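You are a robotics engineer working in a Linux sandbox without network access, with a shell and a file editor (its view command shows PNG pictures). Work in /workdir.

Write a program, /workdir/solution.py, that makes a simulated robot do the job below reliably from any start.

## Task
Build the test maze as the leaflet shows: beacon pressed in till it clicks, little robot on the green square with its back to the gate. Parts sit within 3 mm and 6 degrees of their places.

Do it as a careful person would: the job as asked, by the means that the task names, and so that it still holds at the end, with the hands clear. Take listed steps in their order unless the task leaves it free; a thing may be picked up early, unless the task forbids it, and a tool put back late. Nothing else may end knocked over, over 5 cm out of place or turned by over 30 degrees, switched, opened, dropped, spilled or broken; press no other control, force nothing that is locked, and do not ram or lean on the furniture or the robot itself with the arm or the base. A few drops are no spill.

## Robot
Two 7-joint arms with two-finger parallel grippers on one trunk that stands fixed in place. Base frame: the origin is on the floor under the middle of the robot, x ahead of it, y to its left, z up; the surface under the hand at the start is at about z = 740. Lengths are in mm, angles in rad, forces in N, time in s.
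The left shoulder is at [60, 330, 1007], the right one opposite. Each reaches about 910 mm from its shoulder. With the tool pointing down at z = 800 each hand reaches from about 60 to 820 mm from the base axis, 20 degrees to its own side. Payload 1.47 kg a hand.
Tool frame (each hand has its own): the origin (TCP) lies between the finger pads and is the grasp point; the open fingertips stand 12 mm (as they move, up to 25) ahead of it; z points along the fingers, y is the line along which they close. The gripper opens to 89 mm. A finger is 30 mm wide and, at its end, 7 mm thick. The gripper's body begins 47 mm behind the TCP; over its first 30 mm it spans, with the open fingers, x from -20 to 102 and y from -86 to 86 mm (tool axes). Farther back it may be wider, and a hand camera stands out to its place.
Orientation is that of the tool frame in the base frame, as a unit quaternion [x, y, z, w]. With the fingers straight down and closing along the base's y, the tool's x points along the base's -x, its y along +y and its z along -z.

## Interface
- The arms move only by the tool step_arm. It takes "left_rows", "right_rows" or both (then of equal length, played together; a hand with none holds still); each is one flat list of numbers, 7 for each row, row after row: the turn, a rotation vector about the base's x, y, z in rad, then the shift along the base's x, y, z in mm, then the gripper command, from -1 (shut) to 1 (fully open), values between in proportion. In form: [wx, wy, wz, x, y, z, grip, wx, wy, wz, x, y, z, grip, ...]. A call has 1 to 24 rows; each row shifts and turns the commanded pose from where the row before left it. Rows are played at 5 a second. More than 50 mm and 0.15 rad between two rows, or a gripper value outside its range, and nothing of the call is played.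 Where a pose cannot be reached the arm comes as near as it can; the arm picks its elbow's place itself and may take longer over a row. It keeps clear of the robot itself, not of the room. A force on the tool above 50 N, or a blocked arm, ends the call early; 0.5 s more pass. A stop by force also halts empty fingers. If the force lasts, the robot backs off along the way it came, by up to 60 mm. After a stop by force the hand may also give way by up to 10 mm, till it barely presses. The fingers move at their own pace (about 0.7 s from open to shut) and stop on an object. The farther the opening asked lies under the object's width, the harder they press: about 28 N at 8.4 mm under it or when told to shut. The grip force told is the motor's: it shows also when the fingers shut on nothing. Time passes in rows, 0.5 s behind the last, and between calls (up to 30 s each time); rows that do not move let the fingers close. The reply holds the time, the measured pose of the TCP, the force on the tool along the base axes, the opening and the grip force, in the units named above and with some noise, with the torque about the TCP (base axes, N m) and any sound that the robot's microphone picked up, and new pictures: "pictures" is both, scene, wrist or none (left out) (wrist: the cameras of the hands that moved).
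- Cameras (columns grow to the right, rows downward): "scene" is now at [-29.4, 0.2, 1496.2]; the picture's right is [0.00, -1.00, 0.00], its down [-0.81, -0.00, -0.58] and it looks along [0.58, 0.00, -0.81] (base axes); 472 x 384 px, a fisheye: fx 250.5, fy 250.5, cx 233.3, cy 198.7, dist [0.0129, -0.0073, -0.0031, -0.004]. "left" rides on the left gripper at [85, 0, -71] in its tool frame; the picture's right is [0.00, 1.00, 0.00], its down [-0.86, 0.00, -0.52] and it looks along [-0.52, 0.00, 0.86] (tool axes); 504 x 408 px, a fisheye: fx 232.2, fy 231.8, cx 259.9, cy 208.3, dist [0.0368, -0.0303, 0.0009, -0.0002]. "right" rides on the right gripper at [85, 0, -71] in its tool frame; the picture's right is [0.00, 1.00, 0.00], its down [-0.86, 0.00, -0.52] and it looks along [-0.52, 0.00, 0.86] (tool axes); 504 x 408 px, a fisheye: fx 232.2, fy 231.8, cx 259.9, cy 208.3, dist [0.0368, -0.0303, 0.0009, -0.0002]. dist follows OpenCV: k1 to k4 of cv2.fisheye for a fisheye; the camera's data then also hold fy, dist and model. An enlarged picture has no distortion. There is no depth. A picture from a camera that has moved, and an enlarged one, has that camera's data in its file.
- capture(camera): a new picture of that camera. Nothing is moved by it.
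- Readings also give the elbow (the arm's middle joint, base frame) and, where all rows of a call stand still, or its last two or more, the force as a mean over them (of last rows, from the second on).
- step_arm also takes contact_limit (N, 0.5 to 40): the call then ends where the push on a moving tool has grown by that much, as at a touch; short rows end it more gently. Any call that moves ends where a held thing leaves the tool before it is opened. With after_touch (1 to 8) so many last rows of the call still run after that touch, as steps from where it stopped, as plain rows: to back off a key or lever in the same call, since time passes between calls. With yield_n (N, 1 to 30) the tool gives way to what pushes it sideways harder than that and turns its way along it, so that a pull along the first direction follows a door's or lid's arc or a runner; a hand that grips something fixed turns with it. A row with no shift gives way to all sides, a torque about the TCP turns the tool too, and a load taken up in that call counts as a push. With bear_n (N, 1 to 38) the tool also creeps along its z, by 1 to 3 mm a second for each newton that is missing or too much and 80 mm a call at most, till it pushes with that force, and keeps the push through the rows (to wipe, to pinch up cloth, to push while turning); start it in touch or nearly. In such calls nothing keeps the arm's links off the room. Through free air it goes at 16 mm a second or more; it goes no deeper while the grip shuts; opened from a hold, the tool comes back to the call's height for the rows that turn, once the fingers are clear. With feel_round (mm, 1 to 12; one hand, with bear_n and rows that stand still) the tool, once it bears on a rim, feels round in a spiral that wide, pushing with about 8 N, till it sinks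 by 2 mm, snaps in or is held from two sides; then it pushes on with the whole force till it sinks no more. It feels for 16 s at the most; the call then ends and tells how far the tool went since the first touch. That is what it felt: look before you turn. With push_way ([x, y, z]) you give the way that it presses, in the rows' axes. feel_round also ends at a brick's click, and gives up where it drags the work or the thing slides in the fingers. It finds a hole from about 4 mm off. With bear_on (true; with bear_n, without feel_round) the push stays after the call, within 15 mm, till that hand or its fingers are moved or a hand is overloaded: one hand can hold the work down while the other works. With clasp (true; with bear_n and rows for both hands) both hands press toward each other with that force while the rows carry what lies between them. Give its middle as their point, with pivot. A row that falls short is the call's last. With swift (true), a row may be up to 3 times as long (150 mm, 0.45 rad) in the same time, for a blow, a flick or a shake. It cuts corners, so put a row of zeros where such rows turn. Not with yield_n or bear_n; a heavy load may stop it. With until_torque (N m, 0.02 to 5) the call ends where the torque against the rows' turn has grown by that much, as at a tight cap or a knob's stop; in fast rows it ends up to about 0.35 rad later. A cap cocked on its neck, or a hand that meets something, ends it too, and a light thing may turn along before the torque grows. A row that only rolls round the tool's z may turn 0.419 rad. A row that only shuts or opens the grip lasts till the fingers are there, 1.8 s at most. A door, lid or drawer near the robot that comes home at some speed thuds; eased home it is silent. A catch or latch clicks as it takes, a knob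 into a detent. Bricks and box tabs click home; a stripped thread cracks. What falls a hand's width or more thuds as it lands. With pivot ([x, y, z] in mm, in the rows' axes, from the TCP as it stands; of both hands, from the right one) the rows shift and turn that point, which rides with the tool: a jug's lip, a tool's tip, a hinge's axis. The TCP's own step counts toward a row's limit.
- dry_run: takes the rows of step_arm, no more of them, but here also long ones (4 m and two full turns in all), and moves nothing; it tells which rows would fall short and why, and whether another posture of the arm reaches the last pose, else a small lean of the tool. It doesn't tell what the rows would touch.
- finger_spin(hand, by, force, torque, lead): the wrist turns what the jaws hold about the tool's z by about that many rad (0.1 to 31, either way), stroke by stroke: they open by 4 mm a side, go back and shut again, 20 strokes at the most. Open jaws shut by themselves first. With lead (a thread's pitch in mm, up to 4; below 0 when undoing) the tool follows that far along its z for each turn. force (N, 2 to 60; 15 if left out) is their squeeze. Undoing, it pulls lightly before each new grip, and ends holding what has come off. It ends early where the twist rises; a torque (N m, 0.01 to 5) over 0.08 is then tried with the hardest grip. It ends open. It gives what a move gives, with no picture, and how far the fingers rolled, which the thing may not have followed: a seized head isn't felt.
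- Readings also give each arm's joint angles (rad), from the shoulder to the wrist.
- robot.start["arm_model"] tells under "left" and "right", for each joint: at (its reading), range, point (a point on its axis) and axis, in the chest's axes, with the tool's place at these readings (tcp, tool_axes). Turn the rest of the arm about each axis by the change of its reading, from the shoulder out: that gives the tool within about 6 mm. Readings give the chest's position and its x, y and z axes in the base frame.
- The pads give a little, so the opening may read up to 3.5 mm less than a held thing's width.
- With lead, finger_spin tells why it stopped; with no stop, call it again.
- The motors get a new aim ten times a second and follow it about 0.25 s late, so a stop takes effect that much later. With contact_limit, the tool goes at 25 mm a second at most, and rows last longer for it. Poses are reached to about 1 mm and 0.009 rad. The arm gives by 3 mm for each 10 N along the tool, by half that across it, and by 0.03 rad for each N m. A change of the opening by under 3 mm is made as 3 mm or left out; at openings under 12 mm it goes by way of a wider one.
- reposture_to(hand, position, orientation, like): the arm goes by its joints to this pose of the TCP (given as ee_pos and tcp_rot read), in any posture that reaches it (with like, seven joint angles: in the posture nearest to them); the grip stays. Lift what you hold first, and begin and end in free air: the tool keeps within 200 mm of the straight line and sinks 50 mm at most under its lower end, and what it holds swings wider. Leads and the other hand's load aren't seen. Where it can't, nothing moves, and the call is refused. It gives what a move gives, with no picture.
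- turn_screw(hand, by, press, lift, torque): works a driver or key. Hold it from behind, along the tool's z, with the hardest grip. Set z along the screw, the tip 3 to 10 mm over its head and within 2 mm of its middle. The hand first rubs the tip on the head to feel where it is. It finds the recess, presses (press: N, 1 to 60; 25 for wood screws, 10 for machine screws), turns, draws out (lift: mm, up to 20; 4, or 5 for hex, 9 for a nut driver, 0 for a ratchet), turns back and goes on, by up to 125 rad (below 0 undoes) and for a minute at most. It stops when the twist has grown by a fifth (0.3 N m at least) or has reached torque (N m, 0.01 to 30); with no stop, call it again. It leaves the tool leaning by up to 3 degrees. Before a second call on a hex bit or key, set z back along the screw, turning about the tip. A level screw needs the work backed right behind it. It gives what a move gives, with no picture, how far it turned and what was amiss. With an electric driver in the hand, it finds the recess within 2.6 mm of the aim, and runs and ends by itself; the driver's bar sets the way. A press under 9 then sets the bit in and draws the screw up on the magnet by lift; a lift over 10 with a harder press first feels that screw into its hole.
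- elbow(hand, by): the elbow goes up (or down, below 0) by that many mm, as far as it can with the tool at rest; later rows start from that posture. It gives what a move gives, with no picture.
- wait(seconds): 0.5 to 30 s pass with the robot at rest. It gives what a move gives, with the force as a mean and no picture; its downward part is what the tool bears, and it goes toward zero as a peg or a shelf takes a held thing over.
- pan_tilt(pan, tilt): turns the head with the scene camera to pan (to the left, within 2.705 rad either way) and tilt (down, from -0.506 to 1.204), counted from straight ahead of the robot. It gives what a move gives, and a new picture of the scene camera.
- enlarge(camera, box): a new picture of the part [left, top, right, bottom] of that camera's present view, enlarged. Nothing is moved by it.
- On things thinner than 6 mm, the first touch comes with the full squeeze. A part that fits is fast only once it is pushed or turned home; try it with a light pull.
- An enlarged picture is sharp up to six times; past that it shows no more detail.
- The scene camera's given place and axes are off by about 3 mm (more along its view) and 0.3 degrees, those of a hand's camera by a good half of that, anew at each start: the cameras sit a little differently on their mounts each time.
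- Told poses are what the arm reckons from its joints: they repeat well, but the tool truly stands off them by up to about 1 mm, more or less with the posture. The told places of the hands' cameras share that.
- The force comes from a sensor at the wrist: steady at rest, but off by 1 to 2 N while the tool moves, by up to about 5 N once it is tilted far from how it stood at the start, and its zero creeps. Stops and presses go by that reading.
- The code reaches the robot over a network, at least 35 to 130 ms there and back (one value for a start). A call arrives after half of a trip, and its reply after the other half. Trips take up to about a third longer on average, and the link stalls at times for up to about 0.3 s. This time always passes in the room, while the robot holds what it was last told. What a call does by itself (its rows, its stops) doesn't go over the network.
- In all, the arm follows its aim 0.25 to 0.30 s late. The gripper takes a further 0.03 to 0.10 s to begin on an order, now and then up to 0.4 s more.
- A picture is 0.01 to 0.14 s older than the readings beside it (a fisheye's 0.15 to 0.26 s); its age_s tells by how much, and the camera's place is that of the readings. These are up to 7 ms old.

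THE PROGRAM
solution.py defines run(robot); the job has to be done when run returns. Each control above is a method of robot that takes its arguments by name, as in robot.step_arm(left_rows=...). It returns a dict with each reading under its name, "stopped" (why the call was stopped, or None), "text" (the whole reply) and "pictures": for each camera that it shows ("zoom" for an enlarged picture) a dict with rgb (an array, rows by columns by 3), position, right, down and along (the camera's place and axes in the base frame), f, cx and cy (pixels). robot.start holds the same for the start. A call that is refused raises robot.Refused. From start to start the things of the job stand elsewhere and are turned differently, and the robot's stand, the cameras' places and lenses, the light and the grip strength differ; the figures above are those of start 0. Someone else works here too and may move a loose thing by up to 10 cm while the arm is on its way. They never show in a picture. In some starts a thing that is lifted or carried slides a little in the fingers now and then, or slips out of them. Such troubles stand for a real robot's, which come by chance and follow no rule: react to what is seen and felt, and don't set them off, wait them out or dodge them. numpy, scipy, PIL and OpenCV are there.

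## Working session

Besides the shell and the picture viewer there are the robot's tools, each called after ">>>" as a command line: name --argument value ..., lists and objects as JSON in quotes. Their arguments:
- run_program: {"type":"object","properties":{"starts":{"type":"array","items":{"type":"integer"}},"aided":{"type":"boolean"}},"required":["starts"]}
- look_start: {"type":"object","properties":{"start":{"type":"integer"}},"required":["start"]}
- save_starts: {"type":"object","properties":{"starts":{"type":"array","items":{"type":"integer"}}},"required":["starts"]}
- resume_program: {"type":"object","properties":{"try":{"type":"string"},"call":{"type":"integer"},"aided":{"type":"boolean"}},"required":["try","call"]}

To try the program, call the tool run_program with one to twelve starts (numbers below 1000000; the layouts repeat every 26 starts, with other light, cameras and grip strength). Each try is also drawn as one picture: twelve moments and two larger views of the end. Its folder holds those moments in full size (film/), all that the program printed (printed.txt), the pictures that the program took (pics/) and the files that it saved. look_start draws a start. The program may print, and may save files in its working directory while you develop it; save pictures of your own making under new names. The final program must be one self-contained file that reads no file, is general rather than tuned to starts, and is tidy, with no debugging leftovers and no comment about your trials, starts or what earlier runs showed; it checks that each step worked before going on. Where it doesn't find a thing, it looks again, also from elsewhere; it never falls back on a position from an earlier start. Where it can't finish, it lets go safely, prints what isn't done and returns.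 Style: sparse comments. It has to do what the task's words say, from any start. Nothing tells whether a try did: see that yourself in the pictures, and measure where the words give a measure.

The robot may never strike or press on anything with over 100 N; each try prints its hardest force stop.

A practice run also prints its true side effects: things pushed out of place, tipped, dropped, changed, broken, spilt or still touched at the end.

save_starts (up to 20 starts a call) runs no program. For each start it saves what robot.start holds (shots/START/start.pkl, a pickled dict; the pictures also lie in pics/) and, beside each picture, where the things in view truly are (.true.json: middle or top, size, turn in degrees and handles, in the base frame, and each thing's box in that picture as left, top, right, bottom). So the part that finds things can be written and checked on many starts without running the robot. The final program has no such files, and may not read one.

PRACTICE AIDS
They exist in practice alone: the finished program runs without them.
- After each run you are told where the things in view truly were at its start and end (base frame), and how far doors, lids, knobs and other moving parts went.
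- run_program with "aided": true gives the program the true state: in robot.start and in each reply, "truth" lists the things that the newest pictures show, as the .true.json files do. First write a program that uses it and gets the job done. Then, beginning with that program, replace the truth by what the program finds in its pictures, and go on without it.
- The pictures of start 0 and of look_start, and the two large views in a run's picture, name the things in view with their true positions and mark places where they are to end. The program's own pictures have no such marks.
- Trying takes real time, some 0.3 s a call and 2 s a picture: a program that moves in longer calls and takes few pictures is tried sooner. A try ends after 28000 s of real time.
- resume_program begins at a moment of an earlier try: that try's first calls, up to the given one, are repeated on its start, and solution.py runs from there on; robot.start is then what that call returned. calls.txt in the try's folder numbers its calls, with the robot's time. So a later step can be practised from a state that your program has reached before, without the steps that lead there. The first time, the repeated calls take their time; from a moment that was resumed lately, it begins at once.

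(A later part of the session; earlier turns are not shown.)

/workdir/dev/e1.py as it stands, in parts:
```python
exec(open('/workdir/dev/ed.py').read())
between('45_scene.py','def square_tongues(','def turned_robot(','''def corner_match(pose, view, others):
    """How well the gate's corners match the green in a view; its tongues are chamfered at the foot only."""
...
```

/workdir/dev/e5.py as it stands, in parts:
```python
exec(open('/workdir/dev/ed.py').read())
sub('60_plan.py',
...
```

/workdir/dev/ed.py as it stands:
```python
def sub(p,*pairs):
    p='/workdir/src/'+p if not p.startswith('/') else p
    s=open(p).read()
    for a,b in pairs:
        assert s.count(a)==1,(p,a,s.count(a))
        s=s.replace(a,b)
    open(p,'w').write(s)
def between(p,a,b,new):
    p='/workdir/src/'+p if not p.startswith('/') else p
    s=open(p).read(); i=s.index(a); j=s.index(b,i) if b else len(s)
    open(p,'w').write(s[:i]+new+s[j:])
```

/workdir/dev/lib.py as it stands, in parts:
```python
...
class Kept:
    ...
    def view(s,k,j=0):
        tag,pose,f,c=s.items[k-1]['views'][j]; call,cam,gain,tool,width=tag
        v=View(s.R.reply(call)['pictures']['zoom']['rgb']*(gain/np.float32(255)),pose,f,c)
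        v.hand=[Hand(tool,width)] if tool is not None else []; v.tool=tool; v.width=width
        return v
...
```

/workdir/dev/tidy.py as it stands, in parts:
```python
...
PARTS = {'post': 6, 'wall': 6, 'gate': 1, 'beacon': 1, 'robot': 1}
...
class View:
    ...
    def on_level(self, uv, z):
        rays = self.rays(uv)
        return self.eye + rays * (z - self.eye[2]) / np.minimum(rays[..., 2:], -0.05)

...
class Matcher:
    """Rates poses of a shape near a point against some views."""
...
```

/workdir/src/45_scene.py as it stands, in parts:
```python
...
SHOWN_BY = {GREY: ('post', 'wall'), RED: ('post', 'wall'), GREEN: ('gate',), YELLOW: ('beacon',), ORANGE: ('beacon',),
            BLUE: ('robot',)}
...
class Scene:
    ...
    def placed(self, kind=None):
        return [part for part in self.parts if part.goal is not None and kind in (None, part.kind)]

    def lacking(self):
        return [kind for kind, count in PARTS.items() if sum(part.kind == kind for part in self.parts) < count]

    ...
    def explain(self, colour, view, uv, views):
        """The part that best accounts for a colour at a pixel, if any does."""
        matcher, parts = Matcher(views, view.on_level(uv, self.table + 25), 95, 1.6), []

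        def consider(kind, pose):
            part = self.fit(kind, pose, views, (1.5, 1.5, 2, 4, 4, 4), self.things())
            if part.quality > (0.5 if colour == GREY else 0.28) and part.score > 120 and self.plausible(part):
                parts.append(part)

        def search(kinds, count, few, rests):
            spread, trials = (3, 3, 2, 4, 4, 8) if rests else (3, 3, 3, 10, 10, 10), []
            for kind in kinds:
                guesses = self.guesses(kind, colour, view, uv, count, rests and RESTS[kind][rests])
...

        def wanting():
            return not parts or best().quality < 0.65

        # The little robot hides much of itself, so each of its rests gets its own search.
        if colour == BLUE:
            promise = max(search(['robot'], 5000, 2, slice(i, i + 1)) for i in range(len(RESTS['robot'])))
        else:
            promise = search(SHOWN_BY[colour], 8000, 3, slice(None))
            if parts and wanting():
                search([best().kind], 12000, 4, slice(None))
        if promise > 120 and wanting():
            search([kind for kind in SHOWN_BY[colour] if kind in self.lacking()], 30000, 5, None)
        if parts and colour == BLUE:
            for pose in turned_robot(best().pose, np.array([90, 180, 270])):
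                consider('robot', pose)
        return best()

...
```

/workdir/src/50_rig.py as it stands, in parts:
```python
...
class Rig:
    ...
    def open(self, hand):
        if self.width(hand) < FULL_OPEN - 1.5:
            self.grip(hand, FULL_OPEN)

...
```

```bash
cd /workdir; cat src/70_job.py | head -420
```

```text
# ---------------------------------------------------------------- the job

WALLS = [((0, 1), (1, 1)), ((2, 0), (2, 1)), ((2, 1), (2, 2)), ((1, 2), (2, 2)), ((1, 2), (1, 3)), ((2, 3), (2, 4))]
# How far each part goes down into the board or between its posts.
ENTRY = {'post': PEG, 'beacon': PEG, 'wall': HEIGHT, 'gate': HEIGHT, 'robot': 0.0}
# A wall's way into its grooves: shift toward the leading end, height over the posts, and that end's dip in degrees.
DIP = ((-1.5, 5.5, 4.5), (-1.5, 0.3, 4.5), (1.5, 0.3, 4.5), (1.5, -2.3, 0), (0, -5, 0))
MOST_MOVES, MOST_SETBACKS = 120, 12


def steps_of(walls):
    """The leaflet's steps: the kind of part, and its places in the board's frame from left to right."""
    slots = sorted((slot(*link) for link in walls), key=lambda pose: -pose[1, 3])
    return [('post', [frame(node(*n)) for n in sorted(HOLES, key=lambda n: n[1])]), ('beacon', [frame(SOCKET)]),
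            ('wall', slots[:3]), ('wall', slots[3:]), ('robot', [frame(START + 0.7 * X)]), ('gate', [slot(*GATEWAY)])]


def spot_of(goal):
    return round(goal[0, 3]), round(goal[1, 3])


class Job:
    def __init__(self, robot):
        self.rig, self.Refused = Rig(robot), robot.Refused
        self.parked = {hand: arm.postures(pointing_down((230, 480 * arm.side, 1120), 90 * arm.side)[None])[0][0]
                       for hand, arm in self.rig.arms.items()}
        self.steps = steps_of(WALLS)
        self.scene = self.planner = self.load = self.unsure_of = None
        self.calibrated, self.touch_ups, self.approaches = set(), collections.Counter(), 0
        self.surveyed = self.doubt = self.reviewed = False

    # ------------------------------------------------------------ moving

    def body(self, hand):
        """The hand and its load as boxes in the tool's frame."""
        boxes, halves = hand_boxes(self.rig.width(hand))
        if self.load and self.load.hand == hand:
            shape = SHAPES[self.load.kind]
            return np.vstack([boxes, inverse(self.load.grasp) @ shape.boxes]), np.vstack([halves, shape.halves])
        return boxes, halves

    def travel(self, hand, joints):
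        """Brings an arm to a posture through free air, with the other arm out of the way."""
        for other in HANDS:
            if other != hand:
                self.park(other)
        self.go(hand, joints)

    def park(self, hand):
        if apart(self.rig.tool(hand), self.rig.arms[hand].tool(self.parked[hand])) > 20:
            self.go(hand, self.parked[hand])

    def go(self, hand, joints):
        self.rise(hand)
        for attempt in range(4):
            try:
                start, others = self.rig.joints(hand), self.scene.things()
                for posture in self.planner.path(hand, start, joints, self.body(hand), others, not attempt):
                    stopped = self.rig.reposture(hand, posture)
                    self.check_load()
                    if stopped:
                        raise Trouble('the arm was stopped on its way')
                return
            except self.Refused:
                log('refused')
                self.rise(hand, extra=60 * (attempt + 1))
        raise Trouble('the arm refuses the way')

    def carry(self, tool):
        """Brings the load over a pose of the tool: low and straight if the arm can, else by its joints."""
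        rig, hand = self.rig, self.load.hand
        end = self.planner.hover(hand, tool, self.load.width, self.load)
        for track in self.planner.tracks(hand, rig.joints(hand), end, tool, self.body(hand), self.scene.things()):
            if rig.can_trace(hand, np.vstack([track, tool[None]])):
                stopped = rig.trace(hand, track, 22)
                self.check_load()
                log('  carried', stopped, apart(track[-1], rig.tool(hand)), rig.joints(hand) - end)
                self.doubt |= bool(stopped)
                if apart(track[-1], rig.tool(hand)) < 5:
                    return
                break
            log('  dry run fails')
        log('  by joints')
        self.go(hand, end)
        rig.rest(hand, 2)
        self.check_load()

    def settle(self, hand, pose, **options):
        """Moves straight to a pose."""
        for _ in range(3):
            stopped = self.rig.glide(hand, pose, **options)
            self.check_load()
            if stopped:
                raise Trouble('the hand met something')
            if apart(pose, self.rig.aims[hand]) < 0.2:
                return
        raise Trouble('the hand fell short')

    def push(self, hand, *poses, limit, pace):
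        """Moves through poses until a touch, and eases off there. Says whether it was stopped."""
        stopped = self.rig.glide(hand, *poses, pace=pace, contact_limit=limit)
        self.check_load()
        self.rig.ease(hand)
        return bool(stopped)

    def descend(self, hand, pose, limit=8.0, pace=5.0):
        """Goes over a pose and down to it along the pads, until a touch. Gives how far it stays short."""
        rig, up = self.rig, way_up(pose)
        over = shifted(pose, up * max((rig.aims[hand] - pose)[2, 3], 0) / up[2])
        if apart(over, rig.aims[hand]) > 0.3:
            self.settle(hand, over, pace=10)
        for _ in range(3):
            before = rig.aims[hand]
            stopped = self.push(hand, pose, limit=limit, pace=pace)
            short = (rig.aims[hand] - pose)[2, 3]
            if not stopped or short < 4 or (before - rig.aims[hand])[2, 3] < 1.5:
                break
        log('  descend', bool(stopped), (rig.tool(hand) - pose)[:3, 3])
        return short

    def bear_down(self, hand, most):
        """Pushes down till a click or a force, step by step and making up for the arm's give aside."""
        rig = self.rig
        spot, free, clicked = rig.tool(hand), rig.force(hand), rig.clicked
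        for _ in range(16):
            force = rig.force(hand) - free
            if rig.clicked != clicked or force[2] > most or (spot - rig.tool(hand))[2, 3] > 12:
                break
            aside = ((spot - rig.tool(hand))[:3, 3] + 0.4 * force) * (1, 1, 0)
            rig.shift(hand, aside - 2.5 * Z, contact_limit=20)
            log('  bear', (rig.tool(hand) - spot)[:3, 3], rig.force(hand) - free, (rig.aims[hand] - spot)[:3, 3])
        rig.ease(hand)
        self.check_load()

    def rise(self, hand, pace=12.0, extra=0.0):
        """Lifts the hand, along its pads, until it and its load are above all that is low."""
        for _ in range(4):
            tool, (boxes, halves) = self.rig.tool(hand), self.body(hand)
            lack, up = self.planner.clear_level(self.load) + extra - bottoms(tool @ boxes, halves).min(), way_up(tool)
            if lack < 5:
                return
            self.rig.shift(hand, up * lack / up[2], pace=pace)
            self.check_load()
        if lack > 20:
            raise Trouble('the hand could not rise')

    def check_load(self):
        if self.load and self.rig.width(self.load.hand) < self.rig.openings[self.load.hand] + 2:
            kind, self.unsure_of, self.load = self.load.kind, self.held()[0].middle, None
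            raise Trouble(f'the {kind} slipped out')

    # ------------------------------------------------------------ looking

    def tiles(self, camera, xs, ys, level):
        return [self.rig.look(camera, combinations(x, y, (level - 10, level + 30)))
                for x in zip(xs, xs[1:]) for y in zip(ys, ys[1:])]

    def tiled(self, camera, xs, ys, level):
        return mosaic(self.tiles(camera, xs, ys, level), level, (xs[0], xs[-1]), (min(ys), max(ys)), 0.85)

    def overview(self):
        """The whole table from the head, with both arms aside."""
        self.rig.aim_head(RNG.uniform(-0.1, 0.1) * self.doubt, 0.8)
        view = self.tiled('scene', (270, 560, 960), np.linspace(-640, 640, 5), 750)
        self.rig.gains['scene'] *= balance(view)
        return view

    def hold_camera(self, hand, eye):
        """Brings a hand's camera to about this place, looking down and outward."""
        options = combinations((110, 60, 0, -30, -60, -100, -150, -220), (0, -40), (0, 15, 22, 30, 38), (0, 45, 90))
        tools = turn(Y, -options[:, 2]) @ pointing_down((0, 0, 0), (90 - options[:, 3]) * self.rig.arms[hand].side)
        tools[:, :3, 3] = eye + options[:, :2] @ [X, Z] - (tools @ self.rig.mounts[hand])[:, :3, 3]
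        joints, cost = self.planner.reach(hand, tools, self.scene.things(), 0)
        boxes, halves = hand_boxes(FULL_OPEN)
        cost += unless(clearance(tools[:, None] @ boxes, halves, self.scene.things(), 20.0) > 19, 0)
        if not np.isfinite(cost).any():
            raise Trouble('a view is out of reach')
        self.travel(hand, joints[(cost + abs(options) @ (1 / 100, 1 / 170, 1 / 35, 1 / 20)).argmin()])
        self.rig.grip(hand, FULL_OPEN)

    def overlook(self, hand, eye, xs):
        """One side of the table from a hand's camera."""
        self.hold_camera(hand, eye)
        if hand not in self.calibrated and self.rig.calibrate(hand):
            self.calibrated.add(hand)
        view = self.tiled(hand, xs, self.rig.arms[hand].side * np.array((-60, 160, 380, 620)), self.scene.table + 10)
        view.mark(self.scene.fixtures + view.hand)
        self.rig.gains[hand] *= balance(view)
        view.known[:] = 0
        return view

    def find_board(self):
        for hand in HANDS:
            self.rig.reposture(hand, self.parked[hand])
        view = self.overview()
        grid = combinations(range(470, 780, 7), range(-231, 232, 7), [740 + SLAB], range(-12, 13, 3))
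        board = locate('board', [view], frame(grid[:, :3]) @ turn(Z, grid[:, 3]), (3, 3, 0.1, 0.02, 0.02, 1))
        if board is None:
            raise Trouble('the board is not to be seen')
        self.scene = Scene(board)
        self.scene.find_edges(view)
        self.scene.find_fixtures([view])
        self.planner = Planner(self.rig.arms, self.scene, self.parked)
        return view

    def survey(self):
        """Finds the fixtures and all loose parts afresh, from the head and from both hands."""
        overview = None if self.scene else self.find_board()
        scene, views = self.scene, []
        x, y, _ = scene.board.pose[:3, 3]
        elsewhere = RNG.uniform(-1, 1, 3) * (50, 90, 30) * (overview is None)
        for hand in HANDS:
            side = y / 2 + 160 * self.rig.arms[hand].side
            for eye, xs in (((x + 100, side, 440), (400, 680, 960)), ((440, side, 400), (260, 600))):
                views.append(self.overlook(hand, eye + elsewhere + scene.table * Z, xs))
        if overview is None:
            self.park(HANDS[-1])
            overview = self.overview()
        views = [overview] + views
        boards = [scene.follow_board([view], search=8) for view in views]
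        sure = [board for board in boards[1::2] if board is not None]
        if not sure:
            raise Trouble('the board does not show well')
        scene.move_board(levelled(np.mean(sure, 0)))
        scene.table = scene.board.pose[2, 3] - SLAB
        for view, board in zip(views, boards):
            if board is not None:
                view.pose = scene.board.pose @ inverse(board) @ view.pose
        scene.parts = scene.placed()
        scene.find_fixtures([views[0], views[1], views[3]])
        scene.discover(views)
        self.surveyed = True
        keep('survey', views, scene)
        log('survey', scene.board.pose[:3, 3], [f.kind for f in scene.fixtures], [(str(p), round(float(lean(p.pose))), round(float(p.quality), 2)) for p in scene.loose()])

    def inspect(self, hand, point, radius):
        view = self.rig.look(hand, around(point, radius, 40))
        keep('before', [view], self.scene, self.held(), draw=False, point=point, radius=radius)
        self.scene.update(view, point, radius, self.held())
        keep('inspect', [view], self.scene, self.held())

    def look_round(self, point):
        """Goes to see what lies round a point."""
        point = np.r_[point[:2], self.scene.table + SLAB]
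        hand = HANDS[int(point[1] < 0)]
        self.hold_camera(hand, point + (0, -70 * self.rig.arms[hand].side, 270) + RNG.uniform(-40, 40, 3) * (1, 1, 0))
        for radius in (170, 80):
            self.inspect(hand, point, radius)

    def sight_board(self, views):
        board = self.scene.follow_board(views, self.held())
        if board is not None:
            self.scene.move_board(board)

    def review(self):
        """Looks over the maze from either side. A part that isn't as it was left counts as loose again."""
        scene, unseen = self.scene, self.scene.placed()
        x, y, z = scene.board.pose[:3, 3]
        for hand in HANDS:
            if unseen:
                self.hold_camera(hand, np.array([x - 150, y + 10 * self.rig.arms[hand].side, z + 270]))
                views = self.tiles(hand, x + np.array([-140, 0, 140]), y + np.array([-180, 0, 180]), z + 10)
                self.sight_board(views)
                unseen = [part for part in unseen if not scene.seated(part, part.goal, views)]
                keep('review', views, scene)
        for part in unseen:
            part.goal = None
        self.doubt, self.reviewed = False, True

    def held(self):
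        if not self.load:
            return []
        return [Thing(self.load.kind, self.rig.tool(self.load.hand) @ inverse(self.load.grasp))]

    def measure_load(self):
        """Corrects the grasp by how the part shows between the fingers. Gives the view, if it showed well."""
        move = self.load
        for _ in range(2):
            part, tool = self.held()[0], self.rig.tool(move.hand)
            view = self.rig.look(move.hand, around(part.middle, part.shape.radius + 8, part.shape.radius + 4))
            pose, share = fit_held(part, view, tool[:3, :3], self.scene.things())
            log('  load', difference(pose, part.pose)[0] @ tool[:3, :3], np.degrees(difference(pose, part.pose)[1] @ tool[:3, :3]), '%.2f' % share)
            keep('load', [view], None, [Thing(part.kind, pose)], [part], self.scene)
            if share > 0.35:
                move.grasp = inverse(pose) @ tool
                return view
            self.rig.rest(move.hand, 3)
            self.check_load()
        return None

    # ------------------------------------------------------------ taking and setting down

    def find_again(self, kind, pose):
        """The loose part of a kind that is at about this pose, if there is one."""
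        for part in self.scene.loose(kind):
            off, turned = misfit(kind, part.pose, pose)
            if off < 10 and turned < 9:
                part.pose = nearest_twin(kind, part.pose, pose)
                return part
        if kind in self.scene.lacking():
            self.unsure_of = pose[:3, 3]
        return None

    def take(self, part, move):
        """Looks at a part from close by and grips it. Says whether it was where the move has it."""
        rig, hand, planned = self.rig, move.hand, part.pose
        part.misses.append(move.tool_at(planned))
        self.travel(hand, self.planner.hover(hand, move.tool_at(planned), FULL_OPEN))
        self.approaches += 1
        if self.approaches < 3:
            part.misses.pop()
        rig.grip(hand, FULL_OPEN)
        for radius in (120, part.shape.radius + 15):
            self.inspect(hand, part.middle, radius)
            part = self.find_again(move.kind, planned)
            if part is None:
                return False
            log('  seen', (part.pose - planned)[:3, 3], np.degrees(difference(part.pose, planned)[1]), '%.2f' % part.quality)
            tool, others = move.tool_at(part.pose), self.scene.things(part)
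            (gap,), (cost,) = self.planner.room(tool[None], move.width, others, WIDE_GAPS if move.swing else OPEN_GAPS)
            if not np.isfinite(cost + self.planner.table_cost(tool[None], move.width)[0]):
                return False
            if radius > 100:
                self.come_near(hand, tool)
        try:
            rig.grip(hand, move.width + 2 * gap)
            short = self.descend(hand, tool, 5, 4)
            if short > 3:
                raise Trouble(f'the fingers met something at the {part}')
            if short > 0.1:
                rig.shift(hand, way_up(tool))
            offset = (inverse(tool) @ rig.tool(hand))[:3, 3]
            rig.grip(hand, max(move.width - 10, 0))
            log('  grip', rig.width(hand), rig.force(hand))
            if not move.width - 4 < rig.width(hand) < move.width + 2:
                raise Trouble(f'the grasp of the {part} failed')
        except Trouble:
            part.misses.append(tool)
            rig.grip(hand, move.width + 2 * gap)
            raise
        self.scene.parts.remove(part)
        self.scene.handled.add(part.kind)
        self.load, self.approaches = move, 0
        move.grasp = move.grasp @ frame(offset * (1, 0, 1))
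        return True

    def come_near(self, hand, tool):
        """Lowers the open hand toward a pose as far as it stays well clear of everything."""
        boxes, halves = hand_boxes(FULL_OPEN)
        swept = [np.concatenate(pair) for pair in zip((boxes, halves), boxes_of((span(16), span(45), (-50, 25))))]
        up = way_up(tool)
        poses = shifted(tool, up * np.arange(10, (self.rig.aims[hand] - tool)[2, 3], 5)[:, None] / up[2])
        free = clearance(poses[:, None] @ swept[0], swept[1], self.scene.things(), 10, 110 * up) > 7
        if free.any() and self.descend(hand, poses[free.argmax()]) > 1:
            raise Trouble('the hand met something')

    def let_go(self):
        """Opens the fingers as far as there is room, and rises. Gives the part as it was left."""
        move, part, rig = self.load, self.held()[0], self.rig
        (gap,), _ = self.planner.room(rig.tool(move.hand)[None], move.width, self.scene.things(), RELEASE_GAPS)
        self.load = None
        # The fingers spring as they open, so at the gate the hand first leans away from the little robot.
        at_gate = move.kind == 'gate' and move.goal is not None
        if at_gate:
            rig.shift(move.hand, -3 * self.scene.board.pose[:3, 0], pace=1.5)
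        rig.grip(move.hand, move.width + 2 * max(gap, RELEASE_GAPS[-1][0]))
        if at_gate:
            rig.shift(move.hand, 2.2 * self.scene.board.pose[:3, 0], pace=1.5)
        log('  release', gap, rig.width(move.hand))
        self.scene.parts.append(part)
        self.rise(move.hand, 8)
        rig.open(move.hand)
        return part

    def set_down(self):
        """Lowers the load onto the table, if its spot is still free."""
        move, scene = self.load, self.scene
        spot = Thing(move.kind, move.target).middle
        self.inspect(move.hand, spot, 90)
        known = self.measure_load()
        tool = move.target @ move.grasp
        free = min(part_clearance(move.kind, move.target[None], scene.parts)[0],
                   clearance((tool @ self.body(move.hand)[0])[None], self.body(move.hand)[1], scene.parts)[0]) > 3
        if not free or (self.descend(move.hand, shifted(tool, 8 * Z), 5) > 2 and known):
            self.planner.taken.append(spot)
            raise Trouble(f'something is in the way of the {move.kind}')
        self.measure_load()
        self.descend(move.hand, shifted(move.target @ move.grasp, -5 * Z), 3, 1)

    def put(self):
        move, hand, self.reviewed = self.load, self.load.hand, False
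        self.rise(hand, 6)
        self.carry(move.target @ move.grasp)
        if move.goal is None:
            self.set_down()
            self.inspect(hand, self.let_go().middle, 90)
        else:
            self.insert()
            if move.kind == 'beacon' and not self.rig.clicked:
                self.bear_down(hand, 25)
            self.touch_ups[spot_of(move.goal)], proud = 0, self.proud()
            self.check_place(hand, self.let_go(), move.goal, proud)

    def unload(self):
        self.rise(self.load.hand)
        self.load = self.planner.unloading(self.load, self.held()[0].pose, self.scene.things())
        self.put()

    # ------------------------------------------------------------ fitting parts in

    def aim(self):
        """Holds the load just over its place, by what the hand's camera shows of both."""
        move, rig = self.load, self.rig
        for _ in range(5):
            wide = rig.look(move.hand, around((self.scene.board.pose @ move.goal)[:3, 3] + 15 * Z, 130, 20))
            close = self.measure_load()
            if close is None:
                raise Trouble(f'the {move.kind} does not show well in the hand')
            self.sight_board([wide, close])
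            keep('aim', [wide], None, [self.scene.board] + self.held(), (), self.scene)
```

```bash
cd /workdir; sed -n 420,700p src/70_job.py; cat dev/final.py; cat dev/endcheck.py
```

```text
            keep('aim', [wide], None, [self.scene.board] + self.held(), (), self.scene)
            seated = self.scene.board.pose @ move.goal @ move.grasp
            if not np.isfinite(self.planner.room(seated[None], move.width, self.scene.things(), RELEASE_GAPS)[1][0]):
                raise Trouble(f'the {move.kind} sits badly in the hand')
            pose = shifted(seated, (ENTRY[move.kind] + 5) * Z)
            log(' aim', (pose - rig.aims[move.hand])[:3, 3], np.degrees(difference(pose, rig.aims[move.hand])[1]))
            if apart(pose, rig.aims[move.hand]) < 3:
                self.settle(move.hand, pose)
                return
            if (pose - rig.aims[move.hand])[2, 3] > 0:
                self.settle(move.hand, pose, pace=5)
            elif self.descend(move.hand, pose) > 2:
                rig.shift(move.hand, 10 * Z)
        raise Trouble(f'the {move.kind} could not be held over its place')

    def proud(self):
        """How far the load stands above its place."""
        return (self.held()[0].pose - self.scene.board.pose @ self.load.goal)[2, 3]

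    def lower(self, limit):
        """Lowers the load straight into its place, until it bears."""
        hand = self.load.hand
        self.push(hand, shifted(self.rig.aims[hand], -(self.proud() + 3 + limit / 2) * Z), limit=limit, pace=2)
        log(' seat', limit, (self.held()[0].pose - self.scene.board.pose @ self.load.goal)[:3, 3], self.rig.force(hand))

    def plug_in(self, bias):
        """Puts a peg into its hole, feeling for the hole if it lands on the rim. Says whether it is in."""
        hand = self.load.hand
        if bias:
            self.rig.shift(hand, 2.5 * bias * unit(np.cross(self.rig.tool(hand)[:3, 1], Z)))
        self.lower(9)
        if self.proud() > 4:
            self.rig.feel_for_hole(hand)
            self.check_load()
            self.measure_load()
            log(' felt', (self.held()[0].pose - self.scene.board.pose @ self.load.goal)[:3, 3])
        return self.proud() < 4

    def slot_in(self, bias):
        """Dips one end of a wall into its groove, then levels the other into its own. Says whether it is in."""
        move = self.load
        top = self.scene.board.pose @ move.goal @ frame(HEIGHT * Z)
        end = 1 if (abs(apply(move.goal, PITCH / 2 * X[None])[0, :2]) < (PITCH, 1.5 * PITCH)).all() else -1
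        way = [top @ frame((bias + shift * end, 0, z)) @ turn(Y, dip * end) @ move.grasp for shift, z, dip in DIP]
        self.push(move.hand, *way, limit=9, pace=1.5)
        if not self.in_grooves(3):
            return False
        for limit in (8, 13):
            if self.proud() > 2:
                self.lower(limit)
        return self.proud() < 4 or self.in_grooves(8)

    def in_grooves(self, depth):
        """Whether the held wall is seen to be level and this deep between its posts."""
        self.measure_load()
        log(' dip', depth, self.proud(), lean(self.held()[0].pose), self.rig.force(self.load.hand))
        return self.proud() < HEIGHT - depth and lean(self.held()[0].pose) < 3

    def insert(self):
        """Brings the load into its place, and tries anew where it catches."""
        move = self.load
        for bias in (0, 1.5, -1.5, 0):
            self.aim()
            if move.kind == 'robot':
                self.lower(3)
                done = self.proud() < 2.5
            else:
                done = self.plug_in(bias) if ENTRY[move.kind] == PEG else self.slot_in(bias)
            if done:
                return
            self.doubt |= self.proud() < ENTRY[move.kind] - 3
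            place = self.scene.board.pose @ move.goal
            sunk = lowest(move.kind, place) + ENTRY[move.kind] - lowest(move.kind, self.held()[0].pose)
            self.rig.shift(move.hand, (sunk + 5) * Z, pace=3)
            self.check_load()
        raise Trouble(f'the {move.kind} does not go in')

    def check_place(self, hand, part, goal, proud=0.0):
        """Notes a part as placed if the hand's camera shows it there and the hand didn't feel it stand proud."""
        wide = self.rig.look(hand, around(part.middle, 130, 20))
        close = self.rig.look(hand, around(part.middle, part.shape.radius + 15, part.shape.radius))
        self.sight_board([wide, close])
        keep('placed', [close], None, [Thing(part.kind, self.scene.board.pose @ goal)], (), self.scene)
        if proud < 3.5 and self.scene.seated(part, goal, [close]):
            part.goal, part.pose = goal, self.scene.board.pose @ goal
        else:
            part.goal = None
            self.scene.update(wide, part.middle, 90)

    def standing_in(self, kind, goal):
        """The part that stands in a place, home or not, if there is one."""
        place = self.scene.board.pose @ goal
        for part in self.scene.parts:
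            if part.kind == kind and misfit(kind, part.pose, place)[1] < 8:
                offset = part.middle - apply(place, part.shape.middle[None])[0]
                if norm(offset[:2]) < 4 and -3 < offset[2] < max(ENTRY[kind] - 2, 3):
                    return part
        return None

    def is_home(self, part):
        return part.goal is not None and (part.kind != 'beacon' or self.rig.clicked)

    def press_home(self, kind, goal):
        """Looks at a part that stands in its place and, unless it is home, presses on it with the shut fingers."""
        rig, planner, part = self.rig, self.planner, self.standing_in(kind, goal)
        place, others = self.scene.board.pose @ goal, self.scene.things(part)
        top = part.shape.corners[:, 2].max() * Z
        yaws, tilts = combinations(range(0, 360, 30), range(-30, 31, 10)).T
        tools = place @ pointing_down(top, yaws) @ turn(Y, tilts) @ frame(-fingertip(0) * Z)
        costs = np.array([planner.reach(hand, tools, others, 70)[1] for hand in HANDS]) + (tilts / 12) ** 2
        costs += planner.room(tools, 0, others, RELEASE_GAPS)[1]
        if not np.isfinite(costs).any():
            raise Trouble(f'the {kind} cannot be pressed')
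        k, i = np.unravel_index(costs.argmin(), costs.shape)
        hand = HANDS[k]
        self.travel(hand, planner.hover(hand, tools[i], FULL_OPEN))
        rig.grip(hand, FULL_OPEN)
        self.check_place(hand, part, goal)
        part = self.standing_in(kind, goal)
        if part and self.is_home(part):
            self.touch_ups[spot_of(goal)] = 0
        if part is None or self.is_home(part):
            return
        tool = self.scene.board.pose @ goal @ inverse(place) @ tools[i]
        rig.grip(hand, 0)
        self.descend(hand, shifted(tool, (max((part.pose - place)[2, 3], 0) + 6) * Z))
        self.push(hand, shifted(tool, -10 * Z), limit=6, pace=1.5)
        self.bear_down(hand, 35 if kind == 'beacon' else 12)
        log(' press', (rig.tool(hand) - tool)[:3, 3], rig.force(hand), rig.clicked)
        proud = (rig.tool(hand) - tool)[2, 3]
        self.rise(hand)
        rig.open(hand)
        self.check_place(hand, part, goal, proud)

    def slide_home(self, kind, goal):
        """Grips a part that stands a little off its place and slides it there."""
        part = self.standing_in(kind, goal)
        moves, _ = self.planner.route(part, self.scene.board.pose @ goal, self.scene.things(part), 0)
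        if moves and self.take(part, moves[0]):
            hand = self.load.hand
            for _ in range(3):
                pose = self.held()[0].pose
                step = np.hstack(difference(self.scene.board.pose @ goal, pose)) * (1, 1, 0, 0, 0, 1)
                log('  slide', step)
                if norm(step[:2]) + 20 * abs(step[5]) > 0.4:
                    self.settle(hand, nudged(self.rig.aims[hand], step, pose[:3, 3]), pace=1)
            self.check_place(hand, self.let_go(), goal)

    # ------------------------------------------------------------ the order of work

    def open_places(self, step):
        kind, goals = step
        return [goal for goal in goals if spot_of(goal) not in [spot_of(part.goal) for part in self.scene.placed(kind)]]

    def choose(self, step):
        """The part to move next for a step, and how."""
        scene, kind = self.scene, step[0]
        strays = [part for part in scene.loose() if scene.on_board(part)]
        for part in strays:
            moves = self.planner.aside(part, scene.things(part)) if part.kind != kind else []
            if moves:
                return part, moves
        parts = sorted(scene.loose(kind), key=lambda part: -part.middle[1])
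        for group in ([part for part in parts if part in strays], parts):
            plans = []
            for stops, part in itertools.product((0, 2), group):
                others, rank = scene.things(part), parts.index(part)
                places = [scene.board.pose @ goal for goal in self.open_places(step)]
                gaps = part_clearance(kind, np.array(places), [p for p in scene.loose() if p in others], sweep=80 * Z)
                places = list(itertools.compress(places, gaps > 2))
                if places:
                    moves, cost = self.planner.route(part, places[min(rank, len(places) - 1)], others, stops)
                    if moves:
                        moves[-1].goal = inverse(scene.board.pose) @ moves[-1].target
                        plans.append((cost + 3 * (rank >= len(places)), part, moves))
                        if plans[-1][0] < GOOD_MOVE + stops * EXTRA_MOVE:
                            break
            if plans:
                return min(plans, key=lambda plan: plan[0])[1:]
        # Nothing can be brought as things lie, so such a part or a neighbour is first moved into the open.
        for part in parts:
            moves = self.planner.detour(part, scene.board.pose @ self.open_places(step)[0], scene.things(part))
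            if moves:
                return part, moves
        nearness = {p: min((norm(p.middle - q.middle) for q in parts if q is not p), default=np.inf)
                    for p in scene.loose()}
        for part in sorted(nearness, key=nearness.get):
            moves = self.planner.aside(part, scene.things(part)) if nearness[part] < 150 else []
            if moves:
                return part, moves
        if parts:
            self.unsure_of = RNG.choice(parts + strays).middle
        raise Trouble(f'no way was found to bring a {kind}')

    def unfinished(self):
        """The kind and the place of a part that stands in its place but isn't known to be home."""
        for kind, goals in self.steps:
            for goal in goals:
                part = self.standing_in(kind, goal)
                if part and not self.is_home(part) and self.touch_ups[spot_of(goal)] < 2:
                    return kind, goal
        return None

    def advance(self):
        """Does the next thing that is due. Says whether there was any."""
        if self.load:
            self.unload()
        elif not self.surveyed:
            self.survey()
        elif self.unsure_of is not None:
            point, self.unsure_of = self.unsure_of, None
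            self.look_round(point)
            self.surveyed = not self.scene.lacking()
        elif self.doubt:
            self.review()
        elif self.unfinished():
            kind, goal = self.unfinished()
            self.touch_ups[spot_of(goal)] += 1
            (self.slide_home if kind == 'robot' else self.press_home)(kind, goal)
        elif any(map(self.open_places, self.steps)):
            step = next(filter(self.open_places, self.steps))
            if not self.scene.loose(step[0]):
                self.surveyed = False
                raise Trouble(f'a {step[0]} is not to be seen')
            part, moves = self.choose(step)
            log('MOVE', part, round(lean(part.pose)), [(m.hand, int(m.width), int(m.swing), round(float(m.cost), 1)) for m in moves], self.rig.now['clock'])
            if self.take(part, moves[0]):
                if self.scene.on_board(part):
                    self.doubt = True
                    self.touch_ups.clear()
                self.put()
        elif not self.reviewed:
            self.review()
        else:
            return False
        return True

    def build(self):
        best, setbacks = 0, 0
        for _ in range(MOST_MOVES):
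            try:
                if not self.advance():
                    return
            except Exception as trouble:
                print(f'{str(trouble).capitalize()}.')
                setbacks += 1
                self.doubt = True
                self.surveyed &= setbacks % 4 > 0
            if self.scene and len(self.scene.placed()) > best:
                best, setbacks = len(self.scene.placed()), 0
            if setbacks > MOST_SETBACKS:
                return

    def leave(self):
        """Sets down what is still held, takes the hands away and tells what isn't done."""
        if self.scene is None:
            print('Nothing is built.')
            return
        for action in (self.unload, self.drop_low):
            if self.load:
                    action()
        for hand in HANDS:
            with contextlib.suppress(Trouble, self.Refused):
                self.park(hand)
        missing = collections.Counter(step[0] for step in self.steps for _ in self.open_places(step))
        if missing:
            print('Not in place: ' + ', '.join(f'{count} x {kind}' for kind, count in missing.items()) + '.')
        if not self.rig.clicked:
            print('The beacon was not heard to click.')

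    def drop_low(self):
        hand, part = self.load.hand, self.held()[0]
        self.descend(hand, shifted(self.rig.aims[hand], (self.scene.table - lowest(part.kind, part.pose)) * Z), 3, 2)
        self.let_go()


def run(robot):
    job = Job(robot)
    job.build()
    job.leave()
"""Builds the tidy solution from src: drops the log and keep lines, and lints what is left."""
import ast,glob,re,sys,collections,builtins
parts=[open(f).read().strip('\n') for f in sorted(glob.glob('/workdir/src/*.py'))]
text='\n\n\n'.join(parts)+'\n'
text=''.join(l for l in text.splitlines(True) if not re.match(r'\s*(log|keep)\(',l))
tree=ast.parse(text)
assert 'log(' not in text.replace('np.log(','') and 'keep(' not in text
uses=collections.Counter(n.id for n in ast.walk(tree) if isinstance(n,ast.Name) and isinstance(n.ctx,ast.Load))
uses+=collections.Counter(n.attr for n in ast.walk(tree) if isinstance(n,ast.Attribute) and isinstance(n.ctx,ast.Load))
top=set()
for n in ast.walk(tree):
    if isinstance(n,(ast.FunctionDef,ast.ClassDef)) and not uses[n.name] and not n.name.startswith('__') and n.name!='run': print('unused def',n.name)
    if isinstance(n,ast.Attribute) and isinstance(n.ctx,ast.Store) and not uses[n.attr]: print('unused attr',n.attr)
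for n in tree.body:
    if isinstance(n,(ast.FunctionDef,ast.ClassDef)): top.add(n.name)
    if isinstance(n,ast.Assign):
        for t in ast.walk(n):
            if isinstance(t,ast.Name) and isinstance(t.ctx,ast.Store) and t in [x for g in n.targets for x in ast.walk(g)]:
                top.add(t.id)
                if not uses[t.id]: print('unused name',t.id)
for f in ast.walk(tree):
    if isinstance(f,ast.FunctionDef):
        stores={n.id for n in ast.walk(f) if isinstance(n,ast.Name) and isinstance(n.ctx,ast.Store)}|{a.arg for a in f.args.args}|{h.name for h in ast.walk(f) if isinstance(h,ast.ExceptHandler) and h.name}
        loads={n.id for n in ast.walk(f) if isinstance(n,ast.Name) and isinstance(n.ctx,ast.Load)}
        for s in stores-loads-{'_','self'}: print('unused local',f.name,s)
        for s in stores&(top|set(dir(builtins)))-{'_'}: print('shadows',f.name,s)
for i,l in enumerate(text.split('\n'),1):
    if len(l)>120: print('long',i,len(l),l.strip()[:70])
open(sys.argv[1] if len(sys.argv)>1 else '/workdir/dev/tidy.py','w').write(text)
print(len(text.split('\n')),'lines')
"""Leaflet (rectified from head zooms) and final maze (from the last review tiles), per run dir."""
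exec(open('/workdir/dev/lib.py').read())
def pics(d):
    return sorted(glob.glob(d+'/pics/*_zoom.png'),key=lambda f:int(os.path.basename(f).split('_')[0]))
def paste(views,P):
    out=np.zeros(P.shape[:2]+(3,),np.float32); best=np.full(P.shape[:2],1e9)
    for v in views:
        uv=v.project(P.reshape(-1,3)).reshape(P.shape[:2]+(2,)).astype(np.float32)
        ok=(uv>0).all(2)&(uv<v.size-1).all(2)&(((P-v.eye)@v.pose[:3,2])>0)
        g=norm(P-v.eye)/v.focal
        use=ok&(g<best); out[use]=cv2.remap(v.image,uv[...,0],uv[...,1],cv2.INTER_LINEAR)[use]; best[use]=g[use]
    out/=np.percentile(out[out.max(2)>0],98,axis=0)+1e-3
    return np.clip(out**0.8*255,0,255).astype(np.uint8)[:,:,::-1].copy()
rows=[]
for a in sys.argv[1:]:
    d,x,y,*skip=a.split(':'); x,y=float(x),float(y); d=glob.glob('/workdir/runs/'+d)[0]
    F=pics(d); F=F[:-int(skip[0])] if skip else F; V=[asview(loadpic(f),(1,1,1)) for f in F[-4:]]
    u,v=np.meshgrid(np.linspace(215,-215,560),np.linspace(175,-175,456))
    im=paste(V,np.dstack([x+v,y+u,np.full(u.shape,785.)]))
    cv2.putText(im,os.path.basename(d),(5,18),0,0.6,(0,255,255),2)
    rows.append(im)
while len(rows)%3: rows.append(rows[0]*0)
cv2.imwrite('/workdir/pics/m.png',np.vstack([np.hstack(rows[i:i+3]) for i in range(0,len(rows),3)]))
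```

```bash
cd /workdir; for d in runs/059*; do echo $d; grep -a "placed robot" $d/printed.txt | cut -c1-110; done; ls runs | tail -5
```

```text
runs/059_start1000
runs/059_start1002
runs/059_start1003
runs/059_start1011
runs/059_start1012
runs/059_start1013
runs/059_start1014
runs/059_start1015
runs/059_start1016
runs/059_start1017
runs/059_start1018
runs/059_start1019
059_start1015
059_start1016
059_start1017
059_start1018
059_start1019
```

```bash
cd /workdir; exec 2>&1; python3 - <<'E'
exec(open('/workdir/dev/ed.py').read())
sub('45_scene.py',
("""        matcher, parts = Matcher(views, view.on_level(uv, self.table + 25), 95, 1.6), []

        def consider""","""        about = [kind for kind in SHOWN_BY[colour] if kind == 'robot' or len(self.placed(kind)) < PARTS[kind]]
        if not about:
            return None
        matcher, parts = Matcher(views, view.on_level(uv, self.table + 25), 95, 1.6), []

        def consider"""),
("promise = search(SHOWN_BY[colour], 8000, 3, slice(None))","promise = search(about, 8000, 3, slice(None))"),
("search([kind for kind in SHOWN_BY[colour] if kind in self.lacking()], 30000, 5, None)","search([kind for kind in about if kind in self.lacking()], 30000, 5, None)"))
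E
grep -n "about" src/*.py | head -20
```

```text
src/10_geometry.py:54:def nudged(T, steps, about):
src/10_geometry.py:55:    """T shifted by steps[..., :3] and turned by steps[..., 3:] about a point."""
src/10_geometry.py:57:    return frame(about + steps[..., :3] - R @ about, R) @ T
src/10_geometry.py:113:    """Points that bound an upright cylinder about a point."""
src/20_shapes.py:278:    """The widest gap along any of the axes between swept boxes and a box about the origin."""
src/30_vision.py:77:        """The surroundings of a point at about that many millimetres to the pixel."""
src/30_vision.py:291:        """Cross-entropy search about a pose; spread is in mm and degrees along the given axes."""
src/30_vision.py:292:        about = apply(pose, shape.middle[None])[0]
src/30_vision.py:298:            best = steps[self.ranking(nudged(pose, steps @ basis, about))[:count // 12]]
src/30_vision.py:300:        return nudged(pose, mean @ basis, about)
src/30_vision.py:320:def refine(shape, pose, views, others, prior, spread, axes=np.eye(3), about=None, reach=1.5):
src/30_vision.py:322:    if about is None:
src/30_vision.py:323:        about = apply(prior, shape.middle[None])[0]
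src/30_vision.py:343:            rows.append(np.hstack([slope, np.cross(points - about, slope)]) * weight[:, None])
src/30_vision.py:347:        error = np.r_[apply(change, about[None])[0] - about, rotvec(change[:3, :3])]
src/30_vision.py:349:        pose = nudged(pose, np.linalg.solve(A.T @ A, A.T @ b), about)
src/45_scene.py:60:    """The little robot turned about the long axis of its body, which then looks much the same."""
src/45_scene.py:237:        about = [kind for kind in SHOWN_BY[colour] if kind == 'robot' or len(self.placed(kind)) < PARTS[kind]]
src/45_scene.py:238:        if not about:
src/45_scene.py:268:            promise = search(about, 8000, 3, slice(None))
```

```bash
cd /workdir; sed -n 234,280p src/45_scene.py; ls runs/059_start1000 | head -20; cat dev/ed.py; cat dev/brief.sh
```

```text
    def explain(self, colour, view, uv, views):
        """The part that best accounts for a colour at a pixel, if any does."""
        about = [kind for kind in SHOWN_BY[colour] if kind == 'robot' or len(self.placed(kind)) < PARTS[kind]]
        if not about:
            return None
        matcher, parts = Matcher(views, view.on_level(uv, self.table + 25), 95, 1.6), []

        def consider(kind, pose):
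            part = self.fit(kind, pose, views, (1.5, 1.5, 2, 4, 4, 4), self.things())
            if part.quality > (0.5 if colour == GREY else 0.28) and part.score > 120 and self.plausible(part):
                parts.append(part)

        def search(kinds, count, few, rests):
            spread, trials = (3, 3, 2, 4, 4, 8) if rests else (3, 3, 3, 10, 10, 10), []
            for kind in kinds:
                guesses = self.guesses(kind, colour, view, uv, count, rests and RESTS[kind][rests])
                trials += self.improved(kind, guesses, matcher, few, spread)
            trials.sort(key=lambda trial: -trial[0])
            for score, kind, pose in trials[:few]:
                if score > max(50, 0.7 * trials[0][0]):
                    consider(kind, pose)
            return trials[0][0] if trials else 0

        def best():
            return max(parts, key=lambda part: part.score * part.quality ** 2, default=None)

        def wanting():
            return not parts or best().quality < 0.65

        # The little robot hides much of itself, so each of its rests gets its own search.
        if colour == BLUE:
            promise = max(search(['robot'], 5000, 2, slice(i, i + 1)) for i in range(len(RESTS['robot'])))
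        else:
            promise = search(about, 8000, 3, slice(None))
            if parts and wanting():
                search([best().kind], 12000, 4, slice(None))
        if promise > 120 and wanting():
            search([kind for kind in about if kind in self.lacking()], 30000, 5, None)
        if parts and colour == BLUE:
            for pose in turned_robot(best().pose, np.array([90, 180, 270])):
                consider('robot', pose)
        return best()

    def plausible(self, part):
        """Whether a part is over the table and isn't inside something else."""
        place = part.middle[:2]
calls.txt
debug.txt
film
film.png
k001_survey.jpg
k001_survey1.jpg
k001_survey2.jpg
k001_survey3.jpg
k001_survey4.jpg
k003_inspect.jpg
k005_inspect.jpg
k006_load.jpg
k007_aim.jpg
k008_load.jpg
k009_aim.jpg
k010_placed.jpg
k012_inspect.jpg
k014_inspect.jpg
k015_load.jpg
k016_aim.jpg
def sub(p,*pairs):
    p='/workdir/src/'+p if not p.startswith('/') else p
    s=open(p).read()
    for a,b in pairs:
        assert s.count(a)==1,(p,a,s.count(a))
        s=s.replace(a,b)
    open(p,'w').write(s)
def between(p,a,b,new):
    p='/workdir/src/'+p if not p.startswith('/') else p
    s=open(p).read(); i=s.index(a); j=s.index(b,i) if b else len(s)
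    open(p,'w').write(s[:i]+new+s[j:])
#!/bin/sh
for d in "$@"; do echo == $d; grep -v '^   \[k\|  board\|  descend\|  load\|  seen\|  carried\| aim \|  grip\|  release\|  fits\| placed\| dip\| seat\|  bear\|^survey\|heard: snap\|held thing left' $d/debug.txt | cut -c1-150 | grep -v "^MOVE [a-z]* at \[[-0-9, ]*\] 0 \[('[a-z]*', [0-9]*, 0, [0-5]\.[0-9])\]"; done
```

```bash
cd /workdir; python3 - <<'E'
exec(open('/workdir/dev/ed.py').read())
sub('45_scene.py',
("        about = [kind for kind in SHOWN_BY[colour] if kind == 'robot' or len(self.placed(kind)) < PARTS[kind]]\n        if not about:",
 "        possible = [kind for kind in SHOWN_BY[colour] if kind == 'robot' or len(self.placed(kind)) < PARTS[kind]]\n        if not possible:"),
("search(about, 8000","search(possible, 8000"),
("for kind in about if","for kind in possible if"))
E
for d in runs/059*; do echo $d; grep -a "placed robot" $d/debug.txt | cut -c1-110; done
```

```text
runs/059_start1000
 placed robot [-0.94  0.43 -0.03] 1.0 0.8 0.62 0.70 all 0.66 rival 0.42
 placed robot [-0.75  0.93 -0.01] 1.2 0.0 0.67 0.65 all 0.58 rival 0.48
runs/059_start1002
 placed robot [ 0.15  1.18 -0.03] 1.2 0.7 0.55 0.74 all 0.63 rival 0.38
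 placed robot [ 0.18  1.56 -0.01] 1.6 0.7 0.72 0.68 all 0.58 rival 0.46
 placed robot [-0.31  1.59  0.01] 1.6 0.5 0.33 0.59 all 0.80 rival 0.64
 placed robot [ 0.17 -0.49 -0.03] 0.5 0.4 0.73 0.73 all 0.81 rival 0.50
 placed robot [ 0.19 -0.38 -0.02] 0.4 0.6 0.65 0.65 all 0.58 rival 0.43
runs/059_start1003
 placed robot [-0.09 -0.29 -0.01] 0.3 0.6 0.65 0.64 all 0.81 rival 0.54
 placed robot [ 0.2  -0.39 -0.01] 0.4 0.3 0.65 0.65 all 0.71 rival 0.49
runs/059_start1011
 placed robot [ 0.04 -0.11 -0.02] 0.1 0.2 0.71 0.71 all 0.81 rival 0.51
 placed robot [ 1.24 -0.21 -0.  ] 1.3 0.4 0.65 0.67 all 0.67 rival 0.45
runs/059_start1012
 placed robot [ 0.12 -0.23 -0.03] 0.3 0.1 0.63 0.65 all 0.56 rival 0.35
 placed robot [ 0.21  0.25 -0.01] 0.3 0.1 0.71 0.66 all 0.63 rival 0.49
runs/059_start1013
 placed robot [ 0.16 -0.56 -0.02] 0.6 0.3 0.60 0.58 all 0.68 rival 0.59
 placed robot [ 0.13 -0.35 -0.02] 0.4 0.4 0.57 0.62 all 0.63 rival 0.41
 placed robot [ 1.13 -0.42 -0.02] 1.2 0.3 0.66 0.66 all 0.61 rival 0.40
runs/059_start1014
 placed robot [-0.05 -0.44 -0.01] 0.5 0.4 0.65 0.66 all 0.77 rival 0.50
 placed robot [ 1.34 -0.31 -0.01] 1.4 0.4 0.57 0.62 all 0.60 rival 0.43
runs/059_start1015
 placed robot [ 1.01 -0.01 -0.01] 1.0 0.2 0.43 0.46 all 0.73 rival 0.59
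 placed robot [ 1.11  0.4  -0.01] 1.2 0.5 0.64 0.64 all 0.59 rival 0.38
runs/059_start1016
 placed robot [-0.26 -1.   -0.01] 1.0 0.4 0.56 0.67 all 0.80 rival 0.54
 placed robot [ 0.75 -0.8  -0.01] 1.1 0.8 0.62 0.64 all 0.61 rival 0.38
runs/059_start1017
 placed robot [-0.4  -0.17 -0.02] 0.4 0.6 0.69 0.69 all 0.62 rival 0.34
 placed robot [ 0.31  0.17 -0.01] 0.3 0.2 0.65 0.70 all 0.67 rival 0.46
runs/059_start1018
 placed robot [ 0.05 -0.46 -0.03] 0.4 0.4 0.63 0.65 all 0.58 rival 0.34
 placed robot [ 1.39  0.29 -0.01] 1.4 0.6 0.57 0.65 all 0.59 rival 0.40
 placed robot [ 1.31  0.25 -0.  ] 1.3 0.5 0.65 0.65 all 0.84 rival 0.68
runs/059_start1019
 placed robot [-0.51 -0.56 -0.01] 0.8 0.5 0.61 0.63 all 0.78 rival 0.50
 placed robot [-0.41 -0.4  -0.01] 0.6 0.9 0.62 0.65 all 0.60 rival 0.39
```

```bash
cd /workdir; python3 dev/final.py /workdir/solution.py; python3 -c "import ast;ast.parse(open('solution.py').read())"; grep -n "open(\|print(" solution.py; cp solution.py old/solution_060.py; rm -rf old/src_060; cp -r src old/src_060
```

```text
2569 lines
1510:    def open(self, hand):
2249:        rig.open(move.hand)
2421:        rig.open(hand)
2532:                print(f'{str(trouble).capitalize()}.')
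2544:            print('Nothing is built.')
2555:            print('Not in place: ' + ', '.join(f'{count} x {kind}' for kind, count in missing.items()) + '.')
2557:            print('The beacon was not heard to click.')
```

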